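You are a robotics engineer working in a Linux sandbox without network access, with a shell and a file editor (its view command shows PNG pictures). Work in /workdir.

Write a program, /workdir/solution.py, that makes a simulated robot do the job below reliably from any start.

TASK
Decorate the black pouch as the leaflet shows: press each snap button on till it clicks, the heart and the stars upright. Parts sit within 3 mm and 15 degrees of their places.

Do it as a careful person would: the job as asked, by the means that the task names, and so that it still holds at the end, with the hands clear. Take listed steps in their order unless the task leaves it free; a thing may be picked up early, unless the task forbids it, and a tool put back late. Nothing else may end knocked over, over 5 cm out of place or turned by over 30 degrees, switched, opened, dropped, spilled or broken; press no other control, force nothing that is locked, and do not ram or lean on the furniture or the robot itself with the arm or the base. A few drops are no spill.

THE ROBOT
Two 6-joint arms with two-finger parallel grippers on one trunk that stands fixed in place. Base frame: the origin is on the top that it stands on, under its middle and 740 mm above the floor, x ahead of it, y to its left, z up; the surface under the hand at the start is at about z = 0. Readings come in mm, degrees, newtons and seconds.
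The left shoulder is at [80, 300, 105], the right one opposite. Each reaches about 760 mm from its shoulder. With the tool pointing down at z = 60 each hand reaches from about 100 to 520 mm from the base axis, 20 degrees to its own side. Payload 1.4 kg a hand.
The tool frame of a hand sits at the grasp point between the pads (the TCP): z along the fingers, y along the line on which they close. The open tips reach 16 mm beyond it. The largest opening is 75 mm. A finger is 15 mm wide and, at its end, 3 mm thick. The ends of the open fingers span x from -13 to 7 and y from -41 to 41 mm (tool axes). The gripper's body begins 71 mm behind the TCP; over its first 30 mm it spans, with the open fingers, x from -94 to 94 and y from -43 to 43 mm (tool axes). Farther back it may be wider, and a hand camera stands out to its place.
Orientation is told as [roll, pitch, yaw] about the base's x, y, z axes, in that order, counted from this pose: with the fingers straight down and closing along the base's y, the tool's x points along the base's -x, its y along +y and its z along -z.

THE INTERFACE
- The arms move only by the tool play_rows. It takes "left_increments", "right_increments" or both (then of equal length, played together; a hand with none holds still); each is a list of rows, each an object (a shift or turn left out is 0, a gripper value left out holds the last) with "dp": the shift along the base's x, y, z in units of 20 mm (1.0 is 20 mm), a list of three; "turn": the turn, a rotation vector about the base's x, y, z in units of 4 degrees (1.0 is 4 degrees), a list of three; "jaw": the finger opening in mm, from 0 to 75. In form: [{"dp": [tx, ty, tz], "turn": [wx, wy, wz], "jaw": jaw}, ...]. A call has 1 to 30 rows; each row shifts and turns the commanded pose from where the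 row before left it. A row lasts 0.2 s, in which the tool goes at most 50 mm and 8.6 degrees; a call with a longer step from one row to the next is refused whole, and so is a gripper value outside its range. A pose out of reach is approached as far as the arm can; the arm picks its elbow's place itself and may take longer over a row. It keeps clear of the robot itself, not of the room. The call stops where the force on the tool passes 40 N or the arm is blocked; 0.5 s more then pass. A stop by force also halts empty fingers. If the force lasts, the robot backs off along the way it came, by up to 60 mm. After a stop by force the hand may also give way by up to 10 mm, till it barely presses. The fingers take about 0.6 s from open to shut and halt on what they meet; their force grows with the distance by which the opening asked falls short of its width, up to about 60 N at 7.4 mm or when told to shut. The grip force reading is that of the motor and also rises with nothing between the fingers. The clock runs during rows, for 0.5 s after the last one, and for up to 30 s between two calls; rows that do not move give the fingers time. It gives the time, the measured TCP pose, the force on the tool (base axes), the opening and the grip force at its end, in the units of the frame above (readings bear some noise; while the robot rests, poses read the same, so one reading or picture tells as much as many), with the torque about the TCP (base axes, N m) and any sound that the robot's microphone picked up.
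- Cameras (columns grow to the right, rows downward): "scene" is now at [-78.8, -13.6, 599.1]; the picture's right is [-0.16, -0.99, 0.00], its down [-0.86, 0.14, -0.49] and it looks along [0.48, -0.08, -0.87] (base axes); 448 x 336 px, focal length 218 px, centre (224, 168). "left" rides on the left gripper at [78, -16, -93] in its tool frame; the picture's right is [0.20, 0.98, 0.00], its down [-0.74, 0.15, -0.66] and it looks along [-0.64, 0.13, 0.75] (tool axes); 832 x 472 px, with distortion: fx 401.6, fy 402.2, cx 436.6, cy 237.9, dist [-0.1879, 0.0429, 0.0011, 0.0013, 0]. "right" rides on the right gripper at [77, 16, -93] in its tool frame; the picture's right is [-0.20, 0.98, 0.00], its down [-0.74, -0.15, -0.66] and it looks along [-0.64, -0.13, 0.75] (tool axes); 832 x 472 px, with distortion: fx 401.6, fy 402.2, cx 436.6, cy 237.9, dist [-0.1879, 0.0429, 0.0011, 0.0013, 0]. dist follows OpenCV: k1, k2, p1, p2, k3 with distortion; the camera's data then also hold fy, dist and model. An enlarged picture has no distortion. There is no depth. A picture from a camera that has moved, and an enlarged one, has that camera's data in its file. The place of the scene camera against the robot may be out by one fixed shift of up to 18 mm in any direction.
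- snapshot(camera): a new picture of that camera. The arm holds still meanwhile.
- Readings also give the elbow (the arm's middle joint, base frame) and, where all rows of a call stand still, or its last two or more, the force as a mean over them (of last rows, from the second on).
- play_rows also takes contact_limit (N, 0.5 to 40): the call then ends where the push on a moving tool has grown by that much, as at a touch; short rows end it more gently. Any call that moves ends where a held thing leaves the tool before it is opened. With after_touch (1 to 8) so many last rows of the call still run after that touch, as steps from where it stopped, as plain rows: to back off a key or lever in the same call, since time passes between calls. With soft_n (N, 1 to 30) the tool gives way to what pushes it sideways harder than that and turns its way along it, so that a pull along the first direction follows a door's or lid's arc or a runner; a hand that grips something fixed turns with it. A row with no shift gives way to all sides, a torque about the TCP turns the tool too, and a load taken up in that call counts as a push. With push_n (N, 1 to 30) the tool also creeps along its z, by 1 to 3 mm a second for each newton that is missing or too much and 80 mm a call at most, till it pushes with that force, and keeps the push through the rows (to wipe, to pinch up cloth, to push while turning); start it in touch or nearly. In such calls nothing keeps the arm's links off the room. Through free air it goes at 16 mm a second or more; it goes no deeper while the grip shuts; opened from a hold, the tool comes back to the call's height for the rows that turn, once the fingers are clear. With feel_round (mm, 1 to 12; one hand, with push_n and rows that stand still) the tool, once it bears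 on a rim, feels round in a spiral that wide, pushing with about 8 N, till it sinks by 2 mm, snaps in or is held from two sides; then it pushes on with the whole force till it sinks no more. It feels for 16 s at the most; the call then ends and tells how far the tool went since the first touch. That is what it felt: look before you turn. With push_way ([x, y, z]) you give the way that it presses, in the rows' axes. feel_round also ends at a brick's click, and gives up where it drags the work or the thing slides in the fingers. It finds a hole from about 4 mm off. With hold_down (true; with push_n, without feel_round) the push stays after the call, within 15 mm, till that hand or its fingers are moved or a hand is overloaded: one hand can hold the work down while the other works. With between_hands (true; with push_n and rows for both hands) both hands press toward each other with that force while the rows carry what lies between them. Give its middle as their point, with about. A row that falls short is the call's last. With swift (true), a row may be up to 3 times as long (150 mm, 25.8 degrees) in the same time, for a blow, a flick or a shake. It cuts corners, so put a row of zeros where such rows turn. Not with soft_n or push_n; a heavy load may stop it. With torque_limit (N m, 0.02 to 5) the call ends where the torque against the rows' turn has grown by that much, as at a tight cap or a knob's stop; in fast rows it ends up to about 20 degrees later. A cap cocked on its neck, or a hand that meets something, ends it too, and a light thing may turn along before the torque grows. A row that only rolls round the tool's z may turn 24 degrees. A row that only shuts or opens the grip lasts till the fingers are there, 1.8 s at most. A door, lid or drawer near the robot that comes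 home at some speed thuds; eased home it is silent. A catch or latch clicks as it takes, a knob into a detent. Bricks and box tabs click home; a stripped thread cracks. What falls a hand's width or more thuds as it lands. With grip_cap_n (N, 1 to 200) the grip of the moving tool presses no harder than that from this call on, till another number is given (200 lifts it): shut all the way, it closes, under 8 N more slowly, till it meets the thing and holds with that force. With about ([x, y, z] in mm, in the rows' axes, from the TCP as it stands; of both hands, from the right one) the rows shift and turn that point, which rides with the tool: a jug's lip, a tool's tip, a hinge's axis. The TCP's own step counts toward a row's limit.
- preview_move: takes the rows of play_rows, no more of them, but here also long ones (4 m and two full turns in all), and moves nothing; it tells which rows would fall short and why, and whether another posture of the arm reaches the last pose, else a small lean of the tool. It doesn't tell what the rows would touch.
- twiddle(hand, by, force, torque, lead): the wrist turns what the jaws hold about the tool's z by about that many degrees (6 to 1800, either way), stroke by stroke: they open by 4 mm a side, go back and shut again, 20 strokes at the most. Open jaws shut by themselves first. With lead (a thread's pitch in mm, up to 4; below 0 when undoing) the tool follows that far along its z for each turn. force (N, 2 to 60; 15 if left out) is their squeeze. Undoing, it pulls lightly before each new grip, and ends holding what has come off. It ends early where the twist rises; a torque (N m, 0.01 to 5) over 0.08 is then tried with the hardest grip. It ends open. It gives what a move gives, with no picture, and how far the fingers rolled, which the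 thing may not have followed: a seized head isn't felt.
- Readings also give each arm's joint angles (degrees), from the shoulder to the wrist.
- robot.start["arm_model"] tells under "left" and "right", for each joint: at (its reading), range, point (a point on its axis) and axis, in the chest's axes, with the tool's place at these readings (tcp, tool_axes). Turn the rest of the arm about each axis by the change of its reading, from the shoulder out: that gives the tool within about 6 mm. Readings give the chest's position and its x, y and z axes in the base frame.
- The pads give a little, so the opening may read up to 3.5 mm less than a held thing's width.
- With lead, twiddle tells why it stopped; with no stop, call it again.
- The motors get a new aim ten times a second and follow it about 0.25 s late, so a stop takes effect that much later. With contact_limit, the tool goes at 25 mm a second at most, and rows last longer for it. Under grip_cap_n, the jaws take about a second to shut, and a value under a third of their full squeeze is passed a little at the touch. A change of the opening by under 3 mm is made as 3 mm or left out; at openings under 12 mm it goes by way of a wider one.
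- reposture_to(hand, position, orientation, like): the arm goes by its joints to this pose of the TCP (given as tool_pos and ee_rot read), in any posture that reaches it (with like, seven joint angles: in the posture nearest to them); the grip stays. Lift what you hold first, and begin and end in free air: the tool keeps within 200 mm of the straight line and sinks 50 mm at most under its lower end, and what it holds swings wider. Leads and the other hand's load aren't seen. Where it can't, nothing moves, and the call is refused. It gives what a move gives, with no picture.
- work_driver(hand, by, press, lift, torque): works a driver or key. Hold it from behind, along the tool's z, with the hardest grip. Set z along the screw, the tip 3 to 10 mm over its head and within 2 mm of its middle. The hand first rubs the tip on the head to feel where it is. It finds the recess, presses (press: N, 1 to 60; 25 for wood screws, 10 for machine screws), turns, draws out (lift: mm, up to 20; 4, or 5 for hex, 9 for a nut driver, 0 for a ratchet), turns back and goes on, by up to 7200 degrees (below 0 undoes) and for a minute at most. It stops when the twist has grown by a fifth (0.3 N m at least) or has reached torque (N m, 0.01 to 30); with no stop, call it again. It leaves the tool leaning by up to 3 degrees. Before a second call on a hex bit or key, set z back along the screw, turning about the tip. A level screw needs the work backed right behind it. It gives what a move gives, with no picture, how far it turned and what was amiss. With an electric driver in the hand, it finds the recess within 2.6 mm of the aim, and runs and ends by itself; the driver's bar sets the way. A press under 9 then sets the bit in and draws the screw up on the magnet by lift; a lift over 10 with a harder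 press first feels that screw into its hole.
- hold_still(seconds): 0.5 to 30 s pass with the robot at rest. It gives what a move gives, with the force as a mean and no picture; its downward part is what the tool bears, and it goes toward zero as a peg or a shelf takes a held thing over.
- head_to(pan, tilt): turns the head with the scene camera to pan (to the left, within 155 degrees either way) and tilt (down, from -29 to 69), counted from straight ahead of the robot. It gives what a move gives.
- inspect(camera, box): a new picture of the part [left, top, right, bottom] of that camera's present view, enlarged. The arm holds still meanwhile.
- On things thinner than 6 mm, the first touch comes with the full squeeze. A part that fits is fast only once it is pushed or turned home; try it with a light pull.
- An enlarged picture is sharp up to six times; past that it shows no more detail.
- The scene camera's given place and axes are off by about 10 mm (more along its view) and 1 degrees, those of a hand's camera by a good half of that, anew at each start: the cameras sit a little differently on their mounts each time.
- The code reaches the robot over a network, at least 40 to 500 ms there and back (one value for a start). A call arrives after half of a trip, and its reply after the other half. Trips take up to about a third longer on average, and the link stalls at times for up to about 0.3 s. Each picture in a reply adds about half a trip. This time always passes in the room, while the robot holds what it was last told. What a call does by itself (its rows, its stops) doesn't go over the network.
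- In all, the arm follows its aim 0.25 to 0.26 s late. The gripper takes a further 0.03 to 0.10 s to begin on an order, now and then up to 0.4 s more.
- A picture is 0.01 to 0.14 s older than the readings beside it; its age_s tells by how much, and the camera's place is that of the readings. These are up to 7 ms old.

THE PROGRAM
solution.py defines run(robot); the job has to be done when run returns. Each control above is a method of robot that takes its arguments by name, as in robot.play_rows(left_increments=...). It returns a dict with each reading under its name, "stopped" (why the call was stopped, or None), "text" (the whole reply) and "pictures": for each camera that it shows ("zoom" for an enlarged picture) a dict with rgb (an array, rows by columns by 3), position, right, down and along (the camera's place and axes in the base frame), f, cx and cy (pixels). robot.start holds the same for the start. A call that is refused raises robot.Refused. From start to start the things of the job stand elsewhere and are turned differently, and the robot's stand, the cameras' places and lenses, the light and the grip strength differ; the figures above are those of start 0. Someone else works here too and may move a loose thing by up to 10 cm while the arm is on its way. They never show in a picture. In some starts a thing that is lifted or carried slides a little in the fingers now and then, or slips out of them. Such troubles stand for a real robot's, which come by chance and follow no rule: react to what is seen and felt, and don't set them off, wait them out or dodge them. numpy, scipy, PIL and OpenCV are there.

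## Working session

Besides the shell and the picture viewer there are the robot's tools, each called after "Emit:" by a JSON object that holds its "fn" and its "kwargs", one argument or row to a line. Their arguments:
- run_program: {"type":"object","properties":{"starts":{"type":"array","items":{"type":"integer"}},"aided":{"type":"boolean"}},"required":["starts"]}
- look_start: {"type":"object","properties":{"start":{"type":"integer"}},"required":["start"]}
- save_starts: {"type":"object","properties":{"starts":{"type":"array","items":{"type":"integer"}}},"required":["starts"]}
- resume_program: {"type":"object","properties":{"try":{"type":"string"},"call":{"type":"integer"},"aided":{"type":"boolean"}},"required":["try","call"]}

Start 0 reads:
time: 0.0
left_tool_pos: [397.0, 296.5, 109.9]
left_ee_rot: [-0.2, 1.4, 0.1]
left_wrist_force: [0.4, -0.3, 0.2]
left_wrist_torque: [0.02, 0.01, -0.01]
left_finger_gap: 74.9
left_gripper_force: 0.0
left_joint angles: [0.4, 25.7, 0.0, 76.6, 79.0, 89.7, 0.5]
left_elbow: [195.1, 298.7, 342.9]
right_tool_pos: [397.4, -297.3, 117.6]
right_ee_rot: [0.1, 2.0, -0.1]
right_wrist_force: [0.2, 0.2, -0.2]
right_wrist_torque: [0.0, -0.04, -0.01]
right_finger_gap: 74.9
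right_gripper_force: 0.1
right_joint angles: [0.3, 26.6, 0.0, 73.8, 81.6, 89.8, 0.4]
right_elbow: [197.8, -299.1, 341.2]
chest position: [0.1, -0.1, 104.8]
chest axes: [[1.0, 0.0, 0.0], [0.0, 1.0, 0.0], [0.0, 0.0, 1.0]]
head pan, tilt: [-9.5, 60.6]
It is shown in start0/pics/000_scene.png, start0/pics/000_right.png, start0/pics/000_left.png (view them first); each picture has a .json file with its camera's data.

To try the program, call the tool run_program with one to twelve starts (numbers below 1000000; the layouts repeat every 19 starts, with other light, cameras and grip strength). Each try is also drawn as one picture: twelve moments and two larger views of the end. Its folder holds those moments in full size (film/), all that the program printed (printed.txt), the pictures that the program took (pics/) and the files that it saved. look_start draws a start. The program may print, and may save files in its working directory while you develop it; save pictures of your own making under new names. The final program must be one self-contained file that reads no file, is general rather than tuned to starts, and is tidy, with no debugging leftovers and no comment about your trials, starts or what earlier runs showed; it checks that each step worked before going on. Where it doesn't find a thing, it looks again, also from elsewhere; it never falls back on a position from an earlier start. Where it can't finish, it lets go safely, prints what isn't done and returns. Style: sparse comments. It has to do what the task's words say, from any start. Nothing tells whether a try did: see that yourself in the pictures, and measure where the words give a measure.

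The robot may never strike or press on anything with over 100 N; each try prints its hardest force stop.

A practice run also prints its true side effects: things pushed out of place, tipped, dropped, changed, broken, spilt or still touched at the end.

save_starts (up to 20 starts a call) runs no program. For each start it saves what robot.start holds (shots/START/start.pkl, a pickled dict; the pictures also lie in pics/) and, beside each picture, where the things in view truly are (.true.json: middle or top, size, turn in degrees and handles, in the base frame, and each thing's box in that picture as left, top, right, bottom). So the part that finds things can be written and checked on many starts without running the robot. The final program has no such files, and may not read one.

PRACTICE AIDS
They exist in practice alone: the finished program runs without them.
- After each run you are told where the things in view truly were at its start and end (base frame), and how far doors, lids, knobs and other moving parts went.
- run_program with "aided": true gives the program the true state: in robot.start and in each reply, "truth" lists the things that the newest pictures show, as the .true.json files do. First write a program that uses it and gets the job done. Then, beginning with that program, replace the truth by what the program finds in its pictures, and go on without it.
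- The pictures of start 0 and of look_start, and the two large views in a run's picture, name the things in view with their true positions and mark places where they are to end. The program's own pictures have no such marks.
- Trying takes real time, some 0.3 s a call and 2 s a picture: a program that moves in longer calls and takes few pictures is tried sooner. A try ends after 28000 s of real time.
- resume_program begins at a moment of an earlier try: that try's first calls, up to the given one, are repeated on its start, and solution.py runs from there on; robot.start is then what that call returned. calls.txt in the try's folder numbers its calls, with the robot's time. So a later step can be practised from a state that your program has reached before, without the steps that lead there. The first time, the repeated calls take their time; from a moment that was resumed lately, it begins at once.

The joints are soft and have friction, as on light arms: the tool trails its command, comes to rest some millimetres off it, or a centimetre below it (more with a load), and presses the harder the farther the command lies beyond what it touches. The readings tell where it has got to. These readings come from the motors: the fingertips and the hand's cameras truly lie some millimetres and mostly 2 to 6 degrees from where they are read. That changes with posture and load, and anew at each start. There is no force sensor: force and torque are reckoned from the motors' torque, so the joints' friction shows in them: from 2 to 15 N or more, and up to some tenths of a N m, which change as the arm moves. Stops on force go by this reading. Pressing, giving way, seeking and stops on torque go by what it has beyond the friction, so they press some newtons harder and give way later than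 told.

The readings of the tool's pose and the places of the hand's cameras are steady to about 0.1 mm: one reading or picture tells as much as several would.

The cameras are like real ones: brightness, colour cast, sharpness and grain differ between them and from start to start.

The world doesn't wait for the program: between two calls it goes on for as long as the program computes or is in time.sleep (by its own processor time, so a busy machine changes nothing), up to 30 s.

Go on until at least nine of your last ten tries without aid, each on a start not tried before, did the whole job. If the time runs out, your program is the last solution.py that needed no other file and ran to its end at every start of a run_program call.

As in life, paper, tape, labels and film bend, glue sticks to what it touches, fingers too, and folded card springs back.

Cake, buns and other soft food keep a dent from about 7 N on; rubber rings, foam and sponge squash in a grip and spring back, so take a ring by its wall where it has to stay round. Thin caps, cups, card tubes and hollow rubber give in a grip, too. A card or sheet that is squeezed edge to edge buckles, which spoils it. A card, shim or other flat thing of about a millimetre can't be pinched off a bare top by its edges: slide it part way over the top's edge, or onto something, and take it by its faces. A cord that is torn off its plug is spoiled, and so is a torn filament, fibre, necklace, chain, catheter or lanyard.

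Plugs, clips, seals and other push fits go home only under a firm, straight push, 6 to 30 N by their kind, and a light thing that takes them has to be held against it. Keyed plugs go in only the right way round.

```bash
cd /workdir; ls -laR . | head -50; cat start0/pics/*.json; nproc; free -g; python3 -c "import cv2, scipy, numpy; print(cv2.__version__, scipy.__version__, numpy.__version__)"
```

```text
.:
total 16
drwxr-xr-x  4 agent agent 4096 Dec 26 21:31 .
drwxr-xr-x 22 root  root  4096 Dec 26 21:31 ..
drwxr-xr-x  2 agent agent 4096 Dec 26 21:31 pics
drwxr-xr-x  3 agent agent 4096 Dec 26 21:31 start0

./pics:
total 8
drwxr-xr-x 2 agent agent 4096 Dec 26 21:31 .
drwxr-xr-x 4 agent agent 4096 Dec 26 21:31 ..

./start0:
total 12
drwxr-xr-x 3 agent agent 4096 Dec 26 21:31 .
drwxr-xr-x 4 agent agent 4096 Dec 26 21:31 ..
drwxr-xr-x 2 agent agent 4096 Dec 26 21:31 pics

./start0/pics:
total 1216
drwxr-xr-x 2 agent agent   4096 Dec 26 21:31 .
drwxr-xr-x 3 agent agent   4096 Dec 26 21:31 ..
-rw-r--r-- 1 agent agent    273 Jan  1  1970 000_left.json
-rw-r--r-- 1 agent agent 488789 Jan  1  1970 000_left.png
-rw-r--r-- 1 agent agent    275 Jan  1  1970 000_right.json
-rw-r--r-- 1 agent agent 473839 Jan  1  1970 000_right.png
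-rw-r--r-- 1 agent agent    194 Jan  1  1970 000_scene.json
-rw-r--r-- 1 agent agent 256260 Jan  1  1970 000_scene.png
{"position": [322.0, 281.0, 204.7], "right": [-0.2049, 0.9788, 0.0002], "down": [0.7536, 0.1576, 0.6381], "along": [0.6245, 0.1308, -0.7699], "f": 401.6, "cx": 436.6, "cy": 237.9, "fy": 402.2, "dist": [-0.1879, 0.0429, 0.0011, 0.0013, 0], "model": "radial", "age_s": 0.035}{"position": [323.8, -280.4, 214.0], "right": [0.2037, 0.979, -0.0052], "down": [0.7605, -0.1548, 0.6306], "along": [0.6166, -0.1323, -0.7761], "f": 401.6, "cx": 436.6, "cy": 237.9, "fy": 402.2, "dist": [-0.1879, 0.0429, 0.0011, 0.0013, 0], "model": "radial", "age_s": 0.021}{"position": [-78.8, -13.6, 599.1], "right": [-0.1648, -0.9863, 0.0], "down": [-0.8589, 0.1435, -0.4916], "along": [0.4849, -0.081, -0.8708], "f": 218.2, "cx": 224.0, "cy": 168.0, "age_s": 0.04}2
               total        used        free      shared  buff/cache   available
Mem:               3           0           3           0           0           3
Swap:              0           0           0
4.12.0 1.16.1 2.3.5
```

View /workdir/start0/pics/000_scene.png

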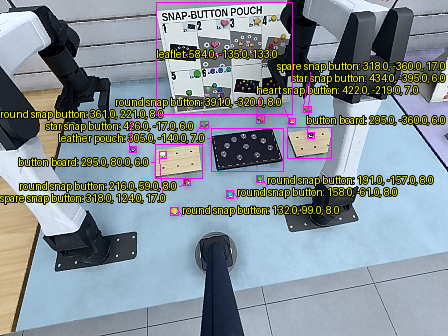

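View /workdir/start0/pics/000_right.png

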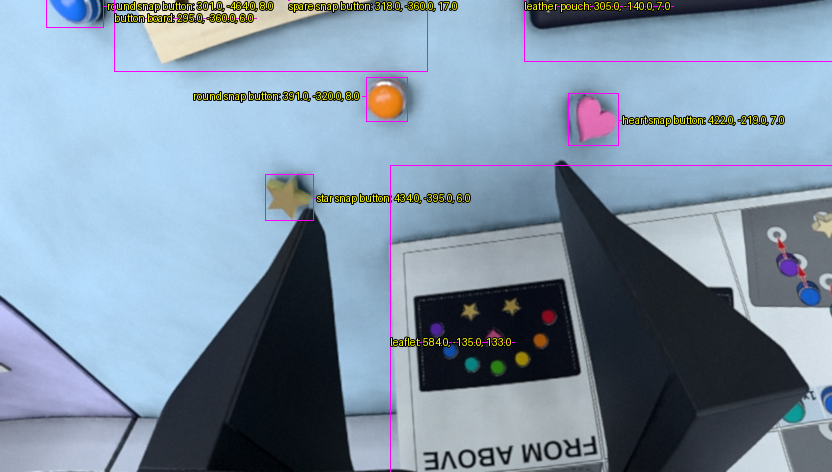

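View /workdir/start0/pics/000_left.png

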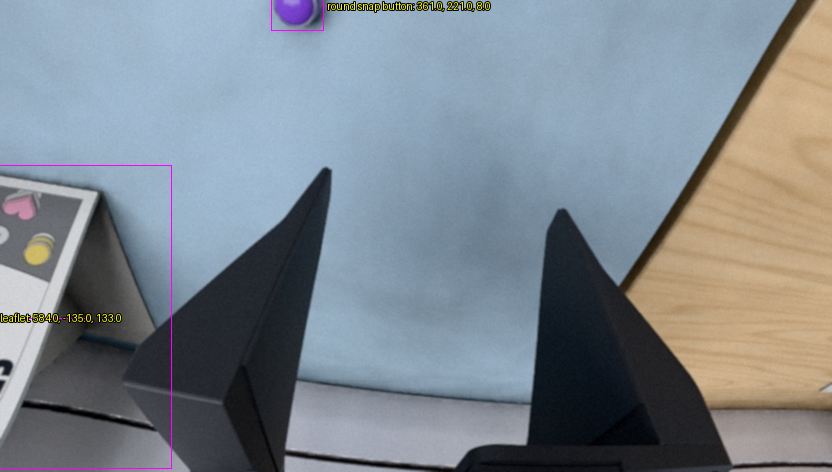

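Emit:
{"fn": "save_starts", "kwargs": {
  "starts": [0,1,2,3,4,5,6,7,8,9,10,11,12,13,14,15,16,17,18]
}}

```text
shots/0: start.pkl, pics/000_scene.true.json, pics/000_right.true.json, pics/000_left.true.json
shots/1: start.pkl, pics/000_scene.true.json, pics/000_right.true.json, pics/000_left.true.json
shots/2: start.pkl, pics/000_scene.true.json, pics/000_right.true.json, pics/000_left.true.json
shots/3: start.pkl, pics/000_scene.true.json, pics/000_right.true.json, pics/000_left.true.json
shots/4: start.pkl, pics/000_scene.true.json, pics/000_right.true.json, pics/000_left.true.json
shots/5: start.pkl, pics/000_scene.true.json, pics/000_right.true.json, pics/000_left.true.json
shots/6: start.pkl, pics/000_scene.true.json, pics/000_right.true.json, pics/000_left.true.json
shots/7: start.pkl, pics/000_scene.true.json, pics/000_right.true.json, pics/000_left.true.json
shots/8: start.pkl, pics/000_scene.true.json, pics/000_right.true.json, pics/000_left.true.json
shots/9: start.pkl, pics/000_scene.true.json, pics/000_right.true.json, pics/000_left.true.json
shots/10: start.pkl, pics/000_scene.true.json, pics/000_right.true.json, pics/000_left.true.json
shots/11: start.pkl, pics/000_scene.true.json, pics/000_right.true.json, pics/000_left.true.json
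shots/12: start.pkl, pics/000_scene.true.json, pics/000_right.true.json, pics/000_left.true.json
shots/13: start.pkl, pics/000_scene.true.json, pics/000_right.true.json, pics/000_left.true.json
shots/14: start.pkl, pics/000_scene.true.json, pics/000_right.true.json, pics/000_left.true.json
shots/15: start.pkl, pics/000_scene.true.json, pics/000_right.true.json, pics/000_left.true.json
shots/16: start.pkl, pics/000_scene.true.json, pics/000_right.true.json, pics/000_left.true.json
shots/17: start.pkl, pics/000_scene.true.json, pics/000_right.true.json, pics/000_left.true.json
shots/18: start.pkl, pics/000_scene.true.json, pics/000_right.true.json, pics/000_left.true.json
```

Emit:
{"fn": "look_start", "kwargs": {
  "start": 1
}}

```text
time: 0.0
left_tool_pos: [396.4, 296.4, 110.4]
left_ee_rot: [-0.3, 1.5, 0.1]
left_wrist_force: [-0.3, -0.5, 0.5]
left_wrist_torque: [-0.01, -0.01, 0.01]
left_finger_gap: 74.9
left_gripper_force: 0.0
left_joint angles: [0.4, 25.7, 0.0, 76.5, 79.2, 89.7, 0.5]
left_elbow: [195.2, 298.9, 343.0]
right_tool_pos: [397.3, -296.9, 118.0]
right_ee_rot: [0.2, 2.1, -0.1]
right_wrist_force: [-0.2, 0.6, -0.9]
right_wrist_torque: [-0.01, 0.0, -0.03]
right_finger_gap: 74.9
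right_gripper_force: 0.0
right_joint angles: [0.3, 26.6, 0.0, 73.7, 81.8, 89.8, 0.5]
right_elbow: [198.2, -299.0, 341.0]
chest position: [0.0, -0.0, 105.0]
chest axes: [[1.0, 0.0, 0.0], [0.0, 1.0, 0.0], [0.0, 0.0, 1.0]]
head pan, tilt: [-0.2, 50.5]
pictures: runs/002_start1/pics/000_scene.png, runs/002_start1/pics/000_right.png, runs/002_start1/pics/000_left.png
```

```bash
cd /workdir; ls shots/0 shots/0/pics; cat shots/0/pics/000_scene.true.json; echo; python3 -c "
import pickle
d=pickle.load(open('shots/0/start.pkl','rb'))
for k,v in d.items():
    if k=='pictures':
        for c,p in v.items(): print(c,{a:(b.shape if a=='rgb' else b) for a,b in p.items()})
    else: print(k,':',v)
"
python3 -c "
from PIL import Image
for part in range(3):
    W=Image.new('RGB',(448*3,336*3))
    for i in range(9):
        s=part*9+i
        if s>18: break
        W.paste(Image.open(f'shots/{s}/pics/000_scene.png'),(448*(i%3),336*(i//3)))
    W.save(f'pics/m{part}.png')
"
```

```text
shots/0:
pics
start.pkl

shots/0/pics:
000_left.json
000_left.png
000_left.true.json
000_right.json
000_right.png
000_right.true.json
000_scene.json
000_scene.png
000_scene.true.json
{"time_s": 0.0, "things": [{"name": "leather pouch", "centre": [305.0, -140.0, 7.0], "size": [210.0, 130.0, 14.0], "yaw": -90.0, "tilt": 0, "foot_top_z": [0.0, 14.0], "box": [211, 128, 283, 171]}, {"name": "round snap button", "centre": [158.0, -61.0, 8.0], "size": [20.0, 20.0, 16.0], "yaw": -96.0, "tilt": 0, "foot_top_z": [0.0, 16.0], "box": [226, 190, 233, 198]}, {"name": "star snap button", "centre": [426.0, -17.0, 6.0], "size": [27.0, 26.0, 13.0], "yaw": -126.0, "tilt": 0, "foot_top_z": [0.0, 13.0], "box": [200, 121, 208, 128]}, {"name": "round snap button", "centre": [216.0, 59.0, 8.0], "size": [20.0, 20.0, 16.0], "yaw":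 95.0, "tilt": 0, "foot_top_z": [0.0, 16.0], "box": [183, 178, 190, 185]}, {"name": "round snap button", "centre": [361.0, 221.0, 8.0], "size": [20.0, 20.0, 16.0], "yaw": -23.0, "tilt": 0, "foot_top_z": [0.0, 16.0], "box": [129, 146, 136, 152]}, {"name": "round snap button", "centre": [132.0, 99.0, 8.0], "size": [20.0, 20.0, 16.0], "yaw": -82.0, "tilt": 0, "foot_top_z": [0.0, 16.0], "box": [170, 207, 178, 215]}, {"name": "round snap button", "centre": [391.0, -320.0, 8.0], "size": [20.0, 20.0, 16.0], "yaw": -21.0, "tilt": 0, "foot_top_z": [0.0, 16.0], "box": [288, 118, 295, 124]}, {"name": "round snap button", "centre": [301.0, -464.0, 8.0], "size": [20.0, 20.0, 16.0], "yaw": 30.0, "tilt": 0, "foot_top_z": [0.0, 16.0]}, {"name": "heart snap button", "centre": [422.0, -219.0, 7.0], "size": [27.0, 25.0, 14.0], "yaw": 46.0, "tilt": 18, "foot_top_z": [-3.0, 18.0], "box": [256, 115, 264, 123]}, {"name": "star snap button", "centre": [434.0, -395.0, 6.0], "size": [27.0, 26.0, 13.0], "yaw": 123.0, "tilt": 0, "foot_top_z": [0.0, 13.0], "box": [303, 106, 311, 112]}, {"name": "round snap button", "centre": [191.0, -157.0, 8.0], "size": [20.0, 20.0, 16.0], "yaw": 96.0, "tilt": 0, "foot_top_z": [0.0, 16.0], "box": [256, 175, 263, 182]}, {"name": "spare snap button", "centre": [318.0, -360.0, 17.0], "size": [20.0, 20.0, 16.0], "yaw": -90.0, "tilt": 0, "foot_top_z": [9.0, 25.0], "box": [307, 132, 314, 138]}, {"name": "button board", "centre": [295.0, -360.0, 6.0], "size": [140.0, 96.0, 12.0], "yaw": -90.0, "tilt": 0, "foot_top_z": [0.0, 12.0], "box": [287, 127, 331, 158]}, {"name": "spare snap button", "centre": [318.0, 124.0, 17.0], "size": [20.0, 20.0, 16.0], "yaw": -90.0, "tilt": 0, "foot_top_z": [9.0, 25.0], "box": [159, 151, 166, 158]}, {"name": "leaflet", "centre": [584.0, -135.0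, 133.0], "size": [420.0, 193.0, 265.0], "yaw": -91.0, "tilt": 0, "foot_top_z": [0.0, 265.0], "box": [156, 2, 292, 114]}, {"name": "button board", "centre": [295.0, 80.0, 6.0], "size": [140.0, 96.0, 12.0], "yaw": -90.0, "tilt": 0, "foot_top_z": [0.0, 12.0], "box": [155, 144, 202, 178]}]}
stopped : None
text : time: 0.0
left_tool_pos: [397.0, 296.5, 109.9]
left_ee_rot: [-0.2, 1.4, 0.1]
left_wrist_force: [0.4, -0.3, 0.2]
left_wrist_torque: [0.02, 0.01, -0.01]
left_finger_gap: 74.9
left_gripper_force: 0.0
left_joint angles: [0.4, 25.7, 0.0, 76.6, 79.0, 89.7, 0.5]
left_elbow: [195.1, 298.7, 342.9]
right_tool_pos: [397.4, -297.3, 117.6]
right_ee_rot: [0.1, 2.0, -0.1]
right_wrist_force: [0.2, 0.2, -0.2]
right_wrist_torque: [0.0, -0.04, -0.01]
right_finger_gap: 74.9
right_gripper_force: 0.1
right_joint angles: [0.3, 26.6, 0.0, 73.8, 81.6, 89.8, 0.4]
right_elbow: [197.8, -299.1, 341.2]
chest position: [0.1, -0.1, 104.8]
chest axes: [[1.0, 0.0, 0.0], [0.0, 1.0, 0.0], [0.0, 0.0, 1.0]]
head pan, tilt: [-9.5, 60.6]
time : 0.0
left_tool_pos : [397.0, 296.5, 109.9]
left_ee_rot : [-0.2, 1.4, 0.1]
left_wrist_force : [0.4, -0.3, 0.2]
left_wrist_torque : [0.02, 0.01, -0.01]
left_finger_gap : 74.9
left_gripper_force : 0.0
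left_joint angles : [0.4, 25.7, 0.0, 76.6, 79.0, 89.7, 0.5]
left_elbow : [195.1, 298.7, 342.9]
right_tool_pos : [397.4, -297.3, 117.6]
right_ee_rot : [0.1, 2.0, -0.1]
right_wrist_force : [0.2, 0.2, -0.2]
right_wrist_torque : [0.0, -0.04, -0.01]
right_finger_gap : 74.9
right_gripper_force : 0.1
right_joint angles : [0.3, 26.6, 0.0, 73.8, 81.6, 89.8, 0.4]
right_elbow : [197.8, -299.1, 341.2]
chest position : [0.1, -0.1, 104.8]
chest axes : [[1.0, 0.0, 0.0], [0.0, 1.0, 0.0], [0.0, 0.0, 1.0]]
head pan, tilt : [-9.5, 60.6]
scene {'position': array([-78.8, -13.6, 599.1]), 'right': array([-0.1648, -0.9863,  0.    ]), 'down': array([-0.8589,  0.1435, -0.4916]), 'along': array([ 0.4849, -0.081 , -0.8708]), 'f': 218.2, 'cx': 224.0, 'cy': 168.0, 'age_s': 0.04, 'rgb': (336, 448, 3)}
right {'position': array([ 323.8, -280.4,  214. ]), 'right': array([ 0.2037,  0.979 , -0.0052]), 'down': array([ 0.7605, -0.1548,  0.6306]), 'along': array([ 0.6166, -0.1323, -0.7761]), 'f': 401.6, 'cx': 436.6, 'cy': 237.9, 'fy': 402.2, 'dist': array([-0.1879,  0.0429,  0.0011,  0.0013,  0.    ]), 'model': 'radial', 'age_s': 0.021, 'rgb': (472, 832, 3)}
left {'position': array([322. , 281. , 204.7]), 'right': array([-2.049e-01,  9.788e-01,  2.000e-04]), 'down': array([0.7536, 0.1576, 0.6381]), 'along': array([ 0.6245,  0.1308, -0.7699]), 'f': 401.6, 'cx': 436.6, 'cy': 237.9, 'fy': 402.2, 'dist': array([-0.1879,  0.0429,  0.0011,  0.0013,  0.    ]), 'model': 'radial', 'age_s': 0.035, 'rgb': (472, 832, 3)}
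arm_model : {'left': {'at': [0.41, 25.74, 0.0, 76.62, 79.0, 89.74, 0.46], 'range': [[-148.0, 173.0], [-88.0, 118.0], [0.0, 0.0], [2.0, 175.0], [-88.0, 88.0], [2.0, 178.0], [-118.0, 118.0]], 'point': [[60.0, 300.0, -40.9], [80.0, 299.8, 0.0], [80.0, 299.8, 0.0], [194.6, 299.0, 237.8], [446.8, 297.2, 244.0], [484.5, 297.0, 169.1], [444.2, 297.1, 134.8]], 'axis': [[0.0, 0.0, -1.0], [0.0071, 1.0, 0.0], [0.0, 0.0, 0.0], [0.0071, 1.0, 0.0], [0.0071, 1.0, 0.0], [0.9997, -0.0071, -0.0236], [0.0236, 0.0044, 0.9997]], 'slides': [False, False, False, False, False, False, False], 'tcp': [397.1, 296.5, 4.8], 'tool_axes': [[-0.9997, -0.001, 0.0236], [-0.0011, 1.0, -0.0044], [-0.0236, -0.0044, -0.9997]]}, 'right': {'at': [0.33, 26.55, 0.0, 73.78, 81.64, 89.84, 0.43], 'range': [[-148.0, 173.0], [-88.0, 118.0], [0.0, 0.0], [2.0, 175.0], [-88.0, 88.0], [2.0, 178.0], [-118.0, 118.0]], 'point': [[60.0, -300.0, -40.9], [80.0, -299.9, 0.0], [80.0, -299.9, 0.0], [198.0, -299.2, 236.2], [449.8, -297.7, 251.3], [486.7, -297.5, 176.0], [446.0, -297.7, 142.0]], 'axis': [[0.0, 0.0, 1.0], [-0.0058, 1.0, 0.0], [0.0, 0.0, 0.0], [-0.0058, 1.0, 0.0], [-0.0058, 1.0, 0.0], [-0.9994, -0.0058, 0.0345], [-0.0345, 0.0026, -0.9994]], 'slides': [False, False, False, False, False, False, False], 'tcp': [397.5, -297.2, 12.6], 'tool_axes': [[-0.9994, 0.0017, 0.0345], [0.0018, 1.0, 0.0026], [-0.0345, 0.0026, -0.9994]]}}
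```

View /workdir/pics/m0.png

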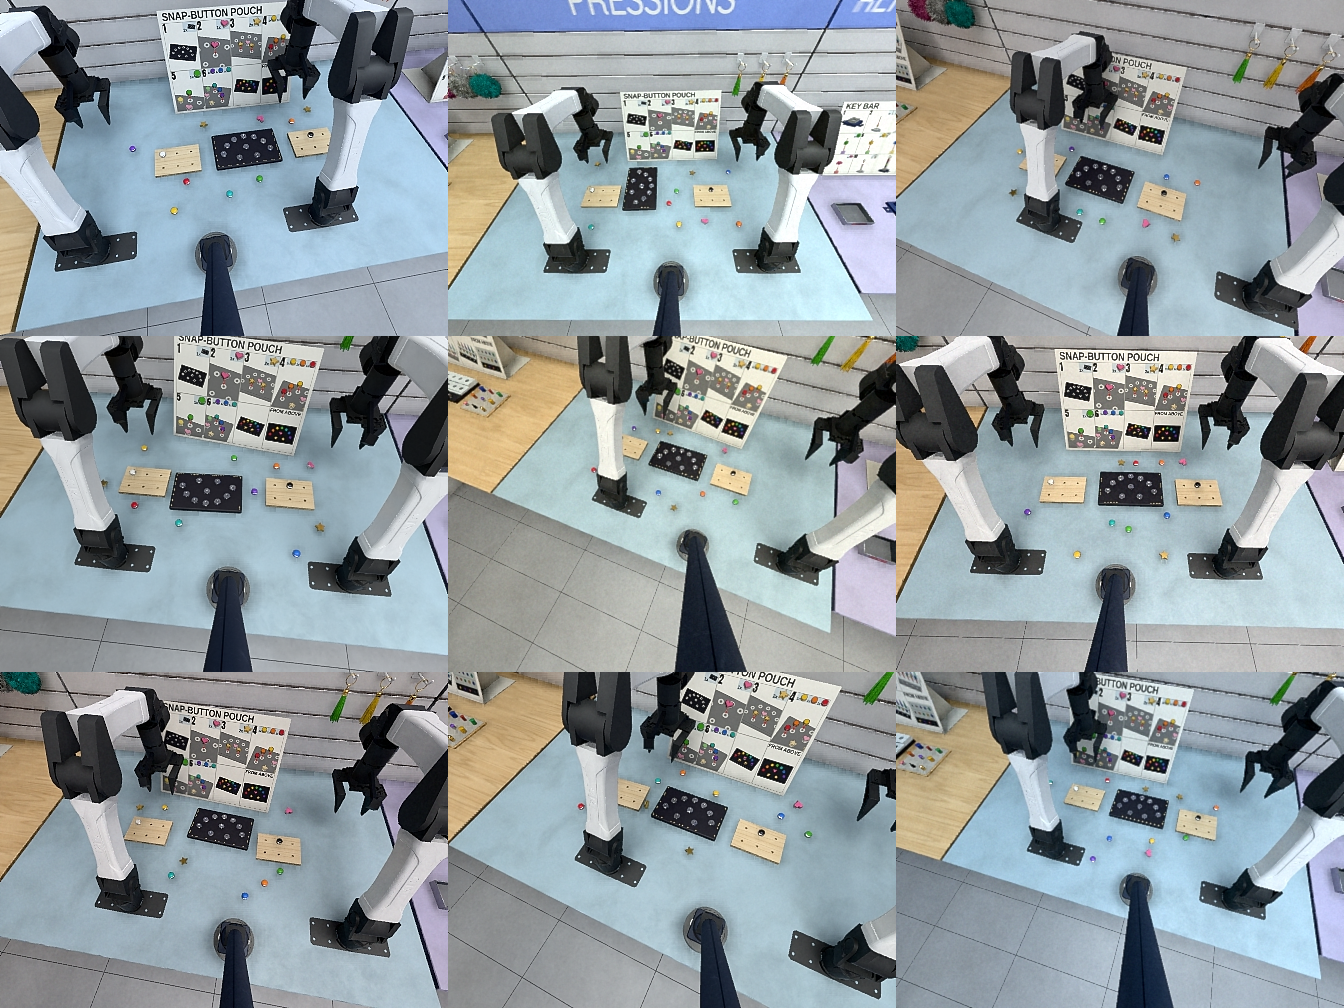

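View /workdir/pics/m1.png

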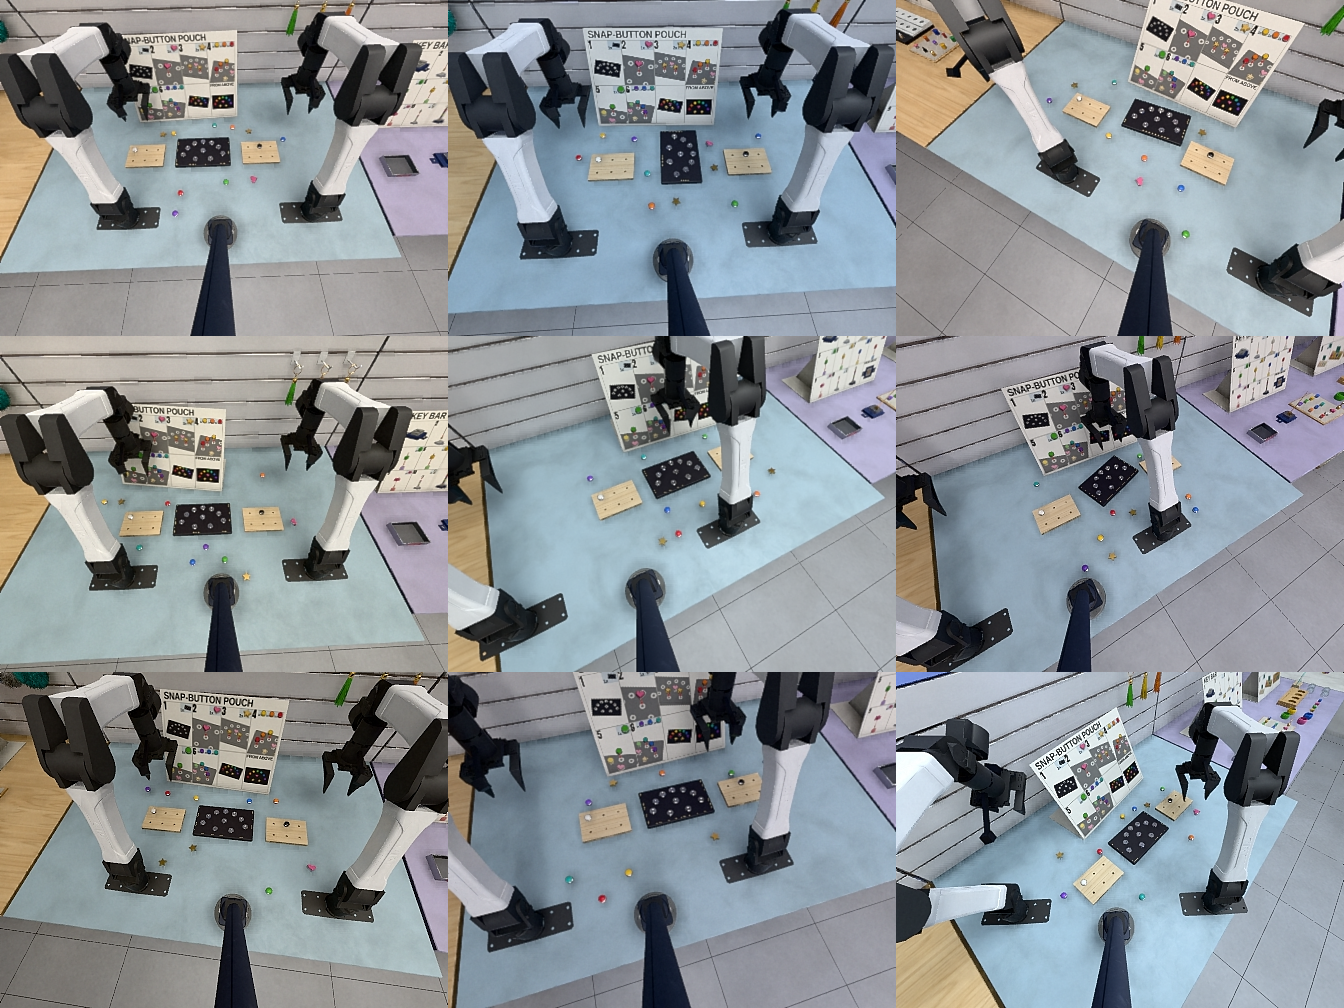

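```bash
cd /workdir; python3 -c "
import json,pickle
for s in range(19):
    d=pickle.load(open(f'shots/{s}/start.pkl','rb'))
    T={}
    for c in ['scene','left','right']:
        for t in json.load(open(f'shots/{s}/pics/000_{c}.true.json'))['things']:
            T[(t['name'],tuple(t['centre']))]=t
    print('---',s,d['left_tool_pos'],d['left_ee_rot'],d['right_tool_pos'],d['right_ee_rot'],d['text'].split('\n')[-1], d['pictures']['scene']['position'],d['pictures']['scene']['f'],d['pictures']['left']['f'])
    print('  '+'; '.join(f\"{t['name'].split()[0]} {[int(x) for x in t['centre']]} y{int(t['yaw'])}\"+(f\" t{t['tilt']}\" if t['tilt'] else '') for k,t in sorted(T.items())))
"
```

```text
--- 0 [397.0, 296.5, 109.9] [-0.2, 1.4, 0.1] [397.4, -297.3, 117.6] [0.1, 2.0, -0.1] head pan, tilt: [-9.5, 60.6] [-78.8 -13.6 599.1] 218.2 401.6
  button [295, -360, 6] y-90; button [295, 80, 6] y-90; heart [422, -219, 7] y46 t18; leaflet [584, -135, 133] y-91; leather [305, -140, 7] y-90; round [132, 99, 8] y-82; round [158, -61, 8] y-96; round [191, -157, 8] y96; round [216, 59, 8] y95; round [301, -464, 8] y30; round [361, 221, 8] y-23; round [391, -320, 8] y-21; spare [318, -360, 17] y-90; spare [318, 124, 17] y-90; star [426, -17, 6] y-126; star [434, -395, 6] y123
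--- 1 [396.4, 296.4, 110.4] [-0.3, 1.5, 0.1] [397.3, -296.9, 118.0] [0.2, 2.1, -0.1] head pan, tilt: [-0.2, 50.5] [-6.240e+01 -4.000e-01  6.149e+02] 178.0 401.6
  button [295, -160, 6] y-90; button [295, 280, 6] y-90; heart [186, -121, 7] y-93 t18; leaflet [586, -1, 133] y-88; leather [338, 126, 7] y-178; round [167, 286, 8] y18; round [178, -242, 8] y53; round [416, -251, 8] y-63; scrap [215, -665, 11] y-90; spare [318, 324, 17] y-90; star [410, -92, 6] y109; star [464, 343, 6] y117; suede [649, -450, 305] y-86 t90; suede [649, -360, 305] y-91 t90; suede [649, -270, 305] y-96 t90
--- 2 [397.1, 297.0, 110.4] [-0.2, 1.5, 0.1] [397.1, -296.6, 119.0] [0.5, 2.0, 0.9] head pan, tilt: [19.3, 55.2] [-74.3  30.  607.3] 214.2 401.6
  button [245, 430, 6] y-90; heart [154, 15, 7] y6 t18; leaflet [520, 243, 133] y-89; leather [255, 210, 7] y-90; round [115, 145, 8] y79; round [119, 223, 8] y-94; round [337, 362, 8] y116; round [350, -108, 8] y-175; round [360, 456, 8] y-10; scrap [165, -515, 11] y-90; spare [268, -10, 17] y-90; star [105, 458, 6] y108; star [143, -77, 6] y-124; suede [599, -300, 305] y-86 t90; suede [599, -210, 305] y-91 t90; suede [599, -120, 305] y-96 t90
--- 3 [397.4, 296.8, 121.0] [-0.3, 1.4, 0.0] [398.6, -296.9, 126.3] [0.2, 1.5, -0.1] head pan, tilt: [5.8, 60.9] [-78.6   8.3 598.7] 232.3 401.6
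  button [295, -160, 6] y-90; button [295, 280, 6] y-90; heart [409, -229, 7] y-153 t18; leather [275, 86, 7] y92; round [110, -171, 8] y87; round [165, 152, 8] y-20; round [208, 290, 8] y-145; round [291, -55, 8] y101; round [395, -123, 8] y180; round [414, 16, 8] y-162; round [426, 319, 8] y16; spare [318, -160, 17] y-90; spare [318, 324, 17] y-90; star [193, -241, 6] y-90; star [272, 406, 6] y136; suede [649, -270, 305] y-96 t90
--- 4 [397.7, 296.7, 110.5] [-0.2, 1.4, 0.0] [395.0, -296.9, 121.9] [0.1, 2.5, -0.3] head pan, tilt: [20.6, 66.5] [-92.7  25.3 591.1] 171.3 401.6
  button [295, -60, 6] y-90; button [295, 380, 6] y-90; leaflet [566, 135, 133] y-94; leather [305, 160, 7] y-90; round [392, 400, 8] y75; round [414, 295, 8] y15; scrap [215, -565, 11] y-90; spare [318, 424, 17] y-90; star [423, 239, 6] y178; suede [649, -350, 305] y-86 t90; suede [649, -260, 305] y-91 t90; suede [649, -170, 305] y-96 t90
--- 5 [397.0, 297.1, 112.0] [-0.2, 1.4, 0.1] [395.2, -296.8, 120.7] [0.2, 2.6, -0.1] head pan, tilt: [1.2, 62.1] [-80.2   1.6 596.9] 212.8 401.6
  button [295, -260, 6] y-90; button [295, 180, 6] y-90; heart [423, -228, 7] y61 t18; leaflet [567, -14, 133] y-90; leather [305, -40, 7] y-90; round [81, 111, 8] y132; round [161, -33, 8] y-36; round [180, 17, 8] y18; round [209, -152, 8] y116; round [210, 279, 8] y152; round [411, -58, 8] y132; round [416, -150, 8] y22; spare [318, -260, 17] y-90; spare [318, 224, 17] y-90; star [83, -134, 6] y127; star [411, -7, 6] y50
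--- 6 [395.8, 296.5, 110.3] [-0.2, 1.7, 0.0] [397.4, -297.0, 118.3] [0.2, 2.1, -0.1] head pan, tilt: [9.6, 58.3] [-75.1  14.3 602.5] 210.1 401.6
  button [295, -110, 6] y-90; button [295, 330, 6] y-90; heart [463, -141, 7] y111 t18; leaflet [557, 131, 133] y-95; leather [346, 88, 7] y-95; round [122, -18, 8] y62; round [149, 209, 8] y-162; round [170, -71, 8] y-4; round [216, -116, 8] y-45; round [401, 307, 8] y105; spare [318, -110, 17] y-90; spare [318, 374, 17] y-90; star [201, 183, 6] y153; star [387, 399, 6] y74; suede [649, -310, 305] y-91 t90; suede [649, -220, 305] y-96 t90
--- 7 [395.4, 297.2, 112.8] [0.1, 1.7, 0.2] [397.9, -297.0, 117.8] [0.3, 1.8, -0.1] head pan, tilt: [23.2, 62.9] [-87.9  31.  595.8] 224.4 401.6
  button [287, 381, 6] y-86; button [295, -60, 6] y-90; heart [473, -142, 7] y113 t18; leaflet [587, 115, 133] y-90; leather [305, 160, 7] y-90; round [184, 479, 8] y-67; round [375, -190, 8] y114; round [376, 304, 8] y40; round [407, -103, 8] y111; round [407, 109, 8] y107; round [444, 242, 8] y-115; spare [318, -60, 17] y-90; star [182, 109, 6] y-131; star [272, 295, 12] y5 t90; suede [649, -170, 305] y-96 t90
--- 8 [395.2, 296.8, 113.8] [-0.2, 1.8, 0.0] [397.7, -296.4, 117.8] [0.3, 1.8, 0.1] head pan, tilt: [15.0, 65.9] [-89.4  18.9 591.9] 177.5 401.6
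  button [295, -160, 6] y-90; button [295, 280, 6] y-90; heart [135, -10, 7] y-166 t18; leaflet [547, 192, 133] y-89; leather [305, 60, 7] y-90; round [62, 163, 8] y-108; round [324, 442, 8] y111; round [388, -224, 8] y-64; round [400, 219, 8] y-68; scrap [215, -665, 11] y-90; spare [318, 324, 17] y-90; star [402, -81, 6] y-61; star [402, 57, 6] y-72; suede [649, -360, 305] y-91 t90; suede [649, -270, 305] y-96 t90
--- 9 [396.0, 296.8, 110.2] [-0.2, 1.6, 0.1] [397.0, -296.9, 118.9] [0.2, 2.1, -0.1] head pan, tilt: [-1.6, 62.3] [-80.6  -2.2 596.7] 178.9 401.6
  button [295, -160, 6] y-90; button [295, 280, 6] y-90; heart [183, -126, 7] y14 t18; leaflet [572, 129, 133] y-88; leather [305, 60, 7] y-90; round [69, 148, 8] y43; round [139, 136, 8] y41; round [352, -261, 8] y120; round [398, 183, 8] y-7; round [422, -60, 8] y-22; spare [318, 324, 17] y-90; star [396, 228, 6] y-25; star [397, -126, 6] y57; suede [649, -450, 305] y-86 t90; suede [649, -360, 305] y-91 t90; suede [649, -270, 305] y-96 t90
--- 10 [397.5, 296.7, 101.3] [-0.3, 1.2, 0.0] [397.2, -296.5, 119.0] [0.3, 2.1, -0.1] head pan, tilt: [-4.0, 59.8] [-76.7  -5.9 600.2] 222.9 401.6
  button [295, -260, 6] y-90; button [295, 180, 6] y-90; heart [369, -144, 7] y-123 t18; leather [328, -41, 7] y180; round [149, -191, 8] y165; round [154, 54, 8] y-154; round [264, 67, 8] y20; round [334, 292, 8] y-145; round [398, -325, 8] y-41; round [403, 112, 8] y-152; round [424, 223, 8] y-19; spare [318, -260, 17] y-90; spare [318, 224, 17] y-90; star [166, -20, 6] y-131; star [275, -148, 6] y-8; suede [649, -370, 305] y-96 t90
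--- 11 [187.9, 629.6, 107.1] [1.0, 0.0, 0.3] [397.6, -296.1, 116.7] [0.4, 2.0, 0.1] head pan, tilt: [29.4, 64.0] [-93.3  37.6 594.4] 211.7 401.6
  button [295, -60, 6] y-90; button [295, 380, 6] y-90; heart [138, 98, 7] y-162 t18; leaflet [573, 103, 133] y-93; leather [365, 142, 7] y-85; round [62, -79, 8] y87; round [177, -21, 8] y105; round [215, 116, 8] y-129; round [235, 256, 8] y106; round [265, 520, 8] y111; spare [318, -60, 17] y-90; spare [318, 424, 17] y-90; star [371, 483, 6] y34; star [392, -11, 6] y105; suede [649, -170, 305] y-96 t90
--- 12 [393.8, 296.7, 111.9] [-0.2, 2.2, 0.1] [396.8, -296.5, 118.5] [0.3, 2.2, 0.1] head pan, tilt: [-1.9, 56.5] [-71.3  -2.9 605.1] 182.2 401.6
  button [245, -160, 6] y-90; button [245, 280, 6] y-90; heart [228, -270, 7] y-175 t18; leaflet [505, 180, 133] y-98; leather [255, 60, 7] y-90; round [96, 90, 8] y151; round [100, -14, 8] y-10; round [145, 48, 8] y-89; round [152, 271, 8] y70; round [345, 446, 8] y143; round [461, -195, 8] y-84; spare [268, 324, 17] y-90; star [45, -78, 6] y-18; star [343, 380, 6] y136; suede [599, -360, 305] y-91 t90; suede [599, -270, 305] y-96 t90
--- 13 [396.0, 296.8, 110.2] [-0.2, 1.7, 0.0] [397.0, -297.0, 118.5] [0.2, 2.1, 0.1] head pan, tilt: [-26.5, 61.3] [-87.5 -36.2 598. ] 208.8 401.6
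  button [295, -460, 6] y-90; button [295, -20, 6] y-90; heart [386, -546, 7] y166 t18; leaflet [562, -322, 133] y-93; leather [305, -240, 7] y-90; round [103, -146, 8] y-155; round [114, -445, 8] y58; round [160, -262, 8] y140; round [189, -150, 8] y149; round [411, 35, 8] y119; round [415, -420, 8] y63; round [421, -166, 8] y160; spare [318, -460, 17] y-90; spare [318, 24, 17] y-90; star [103, -93, 6] y-54; star [170, -551, 6] y-44
--- 14 [396.5, 296.2, 110.2] [-0.3, 1.6, -0.1] [397.4, -297.0, 118.0] [0.2, 2.0, -0.1] head pan, tilt: [-30.1, 59.7] [-87.6 -41.9 600.3] 190.2 401.6
  button [295, -460, 6] y-90; button [295, -20, 6] y-90; leaflet [563, -250, 133] y-93; leather [334, -248, 7] y-69; round [65, -443, 8] y-150; round [79, -28, 8] y4; round [140, -110, 8] y-19; round [377, -414, 8] y99; round [450, 2, 8] y-28; spare [318, -460, 17] y-90; spare [318, 24, 17] y-90; star [70, -116, 6] y-144; star [165, -251, 6] y114; suede [649, -570, 305] y-96 t90
--- 15 [396.4, 296.5, 113.9] [-0.3, 1.6, 0.0] [397.7, -296.3, 118.0] [0.3, 1.9, 0.1] head pan, tilt: [7.5, 63.3] [-82.9  10.2 595.3] 188.6 401.6
  button [295, -160, 6] y-90; button [295, 280, 6] y-90; heart [164, -235, 7] y-99 t18; leaflet [566, 106, 133] y-93; leather [305, 60, 7] y-90; round [78, -102, 8] y108; round [404, 182, 8] y82; round [413, -24, 8] y-132; round [414, 299, 8] y101; round [425, -125, 8] y162; round [426, 384, 8] y-101; spare [318, -160, 17] y-90; spare [318, 324, 17] y-90; star [130, 240, 6] y-80; star [191, 154, 6] y6; suede [649, -270, 305] y-96 t90
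--- 16 [396.9, 296.7, 110.1] [-0.2, 1.4, 0.0] [396.9, -297.3, 118.7] [0.1, 2.1, -0.1] head pan, tilt: [-15.5, 64.6] [-87.4 -20.2 593.4] 232.6 401.6
  button [295, -360, 6] y-90; button [295, 80, 6] y-90; leaflet [570, -159, 133] y-87; leather [305, -140, 7] y-90; round [76, 121, 8] y-160; round [125, 43, 8] y160; round [149, 197, 8] y177; round [367, -348, 8] y134; round [377, 117, 8] y12; round [383, -480, 8] y76; round [427, -129, 8] y23; spare [318, -360, 17] y-90; spare [318, 124, 17] y-90; star [162, -214, 6] y59; star [431, 32, 6] y-105
--- 17 [306.9, 299.3, 178.7] [0.3, -28.3, 0.1] [399.1, -296.5, 115.9] [0.3, 1.9, 0.0] head pan, tilt: [-2.9, 58.7] [-74.9  -4.3 601.8] 190.2 401.6
  button [152, 53, 6] y-45; button [463, -258, 6] y-45; heart [419, -343, 7] y-4 t18; leaflet [532, 57, 133] y-38; leather [315, -95, 7] y-45; round [86, -82, 8] y136; round [101, 162, 8] y-99; round [410, -38, 8] y-108; round [448, -89, 8] y19; spare [137, 100, 17] y-45; spare [479, -242, 17] y-45; star [467, -146, 6] y-156
--- 18 [397.8, 296.7, 123.7] [-0.3, 1.4, 0.1] [399.4, -296.8, 127.3] [0.2, 1.1, 0.0] head pan, tilt: [-26.9, 59.8] [-85.5 -37.8 600.2] 206.9 401.6
  button [295, -360, 6] y-90; button [295, 80, 6] y-90; leaflet [568, -52, 133] y-86; leather [262, -156, 7] y-77; round [84, -447, 8] y-125; round [152, 0, 8] y-95; round [155, 101, 8] y-164; round [157, 42, 8] y95; round [379, -186, 8] y-121; round [409, -303, 8] y161; round [420, -49, 8] y61; spare [318, -360, 17] y-90; spare [318, 124, 17] y-90; star [59, 64, 6] y-80; star [393, -450, 6] y-33
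```

```bash
cd /workdir; cat > solution.py <<'E'
import numpy as np
from PIL import Image
def run(robot):
    r=robot.head_to(pan=0,tilt=40)
    print(r.keys())
    print(r['text'])
    r=robot.snapshot(camera='scene')
    print(r['text'])
    for t in r.get('truth',[]): print(t)
    p=r['pictures']['scene']
    def proj(P):
        d=np.array(P)-p['position']; z=d@p['along']
        return p['cx']+p['f']*(d@p['right'])/z, p['cy']+p['f']*(d@p['down'])/z
    lf=[t for t in r['truth'] if t['name']=='leaflet'][0]
    b=lf['box']
    r=robot.inspect(camera='scene',box=b)
    print(r['text'], {k:(v.shape if k=='rgb' else v) for k,v in r['pictures']['zoom'].items()})
    w=(b[2]-b[0]);h=b[3]-b[1]
    for i in range(2):
        for j in range(2):
            robot.inspect(camera='scene',box=[int(b[0]+i*w/2),int(b[1]+j*h/2),int(b[0]+(i+1)*w/2),int(b[1]+(j+1)*h/2)])
    r=robot.head_to(pan=0,tilt=60)
    r=robot.snapshot(camera='scene')
    lf=[t for t in r['truth'] if t['name']=='leather pouch'][0]
    r=robot.inspect(camera='scene',box=lf['box'])
E
```

```text
(no output)
```

Emit:
{"fn": "run_program", "kwargs": {
  "starts": [5],
  "aided": true
}}

```text
start 5: the program crashed; ended at 2 s after 2 calls; force stops 0; side effects: none; picture: runs/003_start5/film.png
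truly, at the start (base frame, mm): leather pouch middle [305.0, -40.0, 7.0], turned -90.0 degrees; round snap button middle [180.0, 17.0, 8.0], turned 18.0 degrees; star snap button middle [411.0, -7.0, 6.0], turned 50.0 degrees; round snap button middle [411.0, -58.0, 8.0], turned 132.0 degrees; round snap button middle [210.0, 279.0, 8.0], turned 152.0 degrees; round snap button middle [81.0, 111.0, 8.0], turned 132.0 degrees; round snap button middle [416.0, -150.0, 8.0], turned 22.0 degrees; round snap button middle [209.0, -152.0, 8.0], turned 116.0 degrees; heart snap button middle [423.0, -228.0, 7.0], turned 61.0 degrees; star snap button middle [83.0, -134.0, 6.0], turned 127.0 degrees; round snap button middle [161.0, -33.0, 8.0], turned -36.0 degrees; spare snap button middle [318.0, -260.0, 17.0], turned -90.0 degrees; spare snap button middle [318.0, 224.0, 17.0], turned -90.0 degrees; button board middle [295.0, -260.0, 6.0], turned -90.0 degrees; button board middle [295.0, 180.0, 6.0], turned -90.0 degrees; leaflet middle [567.0, -14.0, 133.0], turned -90.0 degrees
truly, at the end (base frame, mm): leather pouch middle [305.0, -40.0, 7.0], turned -90.0 degrees; round snap button middle [180.0, 17.0, 8.0], turned 18.0 degrees; star snap button middle [411.0, -7.0, 6.0], turned 50.0 degrees; round snap button middle [411.0, -58.0, 8.0], turned 132.0 degrees; round snap button middle [210.0, 279.0, 8.0], turned 152.0 degrees; round snap button middle [416.0, -150.0, 8.0], turned 22.0 degrees; round snap button middle [209.0, -152.0, 8.0], turned 116.0 degrees; heart snap button middle [423.0, -228.0, 7.0], turned 61.0 degrees; round snap button middle [161.0, -33.0, 8.0], turned -36.0 degrees; spare snap button middle [318.0, -260.0, 17.0], turned -90.0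 degrees; spare snap button middle [318.0, 224.0, 17.0], turned -90.0 degrees; button board middle [295.0, -260.0, 6.0], turned -90.0 degrees; button board middle [295.0, 180.0, 6.0], turned -90.0 degrees; suede tassel middle [649.0, -370.0, 305.0], turned -96.0 degrees; leaflet middle [567.0, -14.0, 133.0], turned -90.0 degrees; suede tassel middle [649.0, -460.0, 305.0], turned -91.0 degrees
yaw': -90.0, 'tilt': 0, 'foot_top_z': [0.0, 14.0]}
{'name': 'round snap button', 'centre': [180.0, 17.0, 8.0], 'size': [20.0, 20.0, 16.0], 'yaw': 18.0, 'tilt': 0, 'foot_top_z': [0.0, 16.0]}
{'name': 'star snap button', 'centre': [411.0, -7.0, 6.0], 'size': [27.0, 26.0, 13.0], 'yaw': 50.0, 'tilt': 0, 'foot_top_z': [0.0, 13.0]}
{'name': 'round snap button', 'centre': [411.0, -58.0, 8.0], 'size': [20.0, 20.0, 16.0], 'yaw': 132.0, 'tilt': 0, 'foot_top_z': [0.0, 16.0]}
{'name': 'round snap button', 'centre': [210.0, 279.0, 8.0], 'size': [20.0, 20.0, 16.0], 'yaw': 152.0, 'tilt': 0, 'foot_top_z': [0.0, 16.0]}
{'name': 'round snap button', 'centre': [416.0, -150.0, 8.0], 'size': [20.0, 20.0, 16.0], 'yaw': 22.0, 'tilt': 0, 'foot_top_z': [0.0, 16.0]}
{'name': 'round snap button', 'centre': [209.0, -152.0, 8.0], 'size': [20.0, 20.0, 16.0], 'yaw': 116.0, 'tilt': 0, 'foot_top_z': [0.0, 16.0]}
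{'name': 'heart snap button', 'centre': [423.0, -228.0, 7.0], 'size': [27.0, 25.0, 14.0], 'yaw': 61.0, 'tilt': 18, 'foot_top_z': [-3.0, 18.0]}
{'name': 'round snap button', 'centre': [161.0, -33.0, 8.0], 'size': [20.0, 20.0, 16.0], 'yaw': -36.0, 'tilt': 0, 'foot_top_z': [0.0, 16.0]}
{'name': 'spare snap button', 'centre': [318.0, -260.0, 17.0], 'size': [20.0, 20.0, 16.0], 'yaw': -90.0, 'tilt': 0, 'foot_top_z': [9.0, 25.0]}
{'name': 'spare snap button', 'centre': [318.0, 224.0, 17.0], 'size': [20.0, 20.0, 16.0], 'yaw': -90.0, 'tilt': 0, 'foot_top_z': [9.0, 25.0]}
{'name': 'button board', 'centre': [295.0, -260.0, 6.0], 'size': [140.0, 96.0, 12.0], 'yaw': -90.0, 'tilt': 0, 'foot_top_z': [0.0, 12.0]}
{'name': 'button board', 'centre': [295.0, 180.0, 6.0], 'size': [140.0, 96.0, 12.0], 'yaw': -90.0, 'tilt': 0, 'foot_top_z': [0.0, 12.0]}
{'name': 'suede tassel', 'centre': [649.0, -370.0, 305.0], 'size': [31.0, 124.0, 30.0], 'yaw': -96.0, 'tilt': 90, 'foot_top_z': [242.0, 367.0]}
{'name': 'leaflet', 'centre': [567.0, -14.0, 133.0], 'size': [420.0, 193.0, 265.0], 'yaw': -90.0, 'tilt': 0, 'foot_top_z': [0.0, 265.0]}
{'name': 'suede tassel', 'centre': [649.0, -460.0, 305.0], 'size': [31.0, 124.0, 30.0], 'yaw': -91.0, 'tilt': 90, 'foot_top_z': [242.0, 367.0]}
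Traceback (most recent call last):
  File "solution.py", line 15, in run
    b=lf['box']
      ~~^^^^^^^
KeyError: 'box'
```

```bash
cd /workdir; cat > solution.py <<'E'
import numpy as np
from PIL import Image
def run(robot):
    r=robot.head_to(pan=0,tilt=40)
    r=robot.snapshot(camera='scene')
    p=r['pictures']['scene']
    def proj(P):
        d=np.array(P)-p['position']; z=d@p['along']
        return p['cx']+p['f']*(d@p['right'])/z, p['cy']+p['f']*(d@p['down'])/z
    lf=[t for t in r['truth'] if t['name']=='leaflet'][0]
    u,v=proj(lf['centre'])
    b=[int(u-70),int(v-55),int(u+70),int(v+55)]
    r=robot.inspect(camera='scene',box=b)
    print(r['text'], {k:(v.shape if k=='rgb' else v) for k,v in r['pictures']['zoom'].items()})
    w=(b[2]-b[0]);h=b[3]-b[1]
    for i in range(2):
        for j in range(2):
            r=robot.inspect(camera='scene',box=[int(b[0]+i*w/2),int(b[1]+j*h/2),int(b[0]+(i+1)*w/2),int(b[1]+(j+1)*h/2)])
            print(r['time'], {k:(v.shape if k=='rgb' else v) for k,v in r['pictures']['zoom'].items()})
    r=robot.head_to(pan=0,tilt=60)
    r=robot.snapshot(camera='scene')
    p=r['pictures']['scene']
    lf=[t for t in r['truth'] if t['name']=='leather pouch'][0]
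    u,v=proj(lf['centre'])
    r=robot.inspect(camera='scene',box=[int(u-40),int(v-30),int(u+40),int(v+30)])
    print(r['time'], {k:(v.shape if k=='rgb' else v) for k,v in r['pictures']['zoom'].items()})
    r=robot.inspect(camera='scene',box=[int(u-112),int(v-70),int(u+112),int(v+98)])
    print(r['time'], {k:(v.shape if k=='rgb' else v) for k,v in r['pictures']['zoom'].items()})
    r=robot.inspect(camera='right',box=[300,0,600,200])
    print(r['time'], {k:(v.shape if k=='rgb' else v) for k,v in r['pictures']['zoom'].items()})
E
```

```text
(no output)
```

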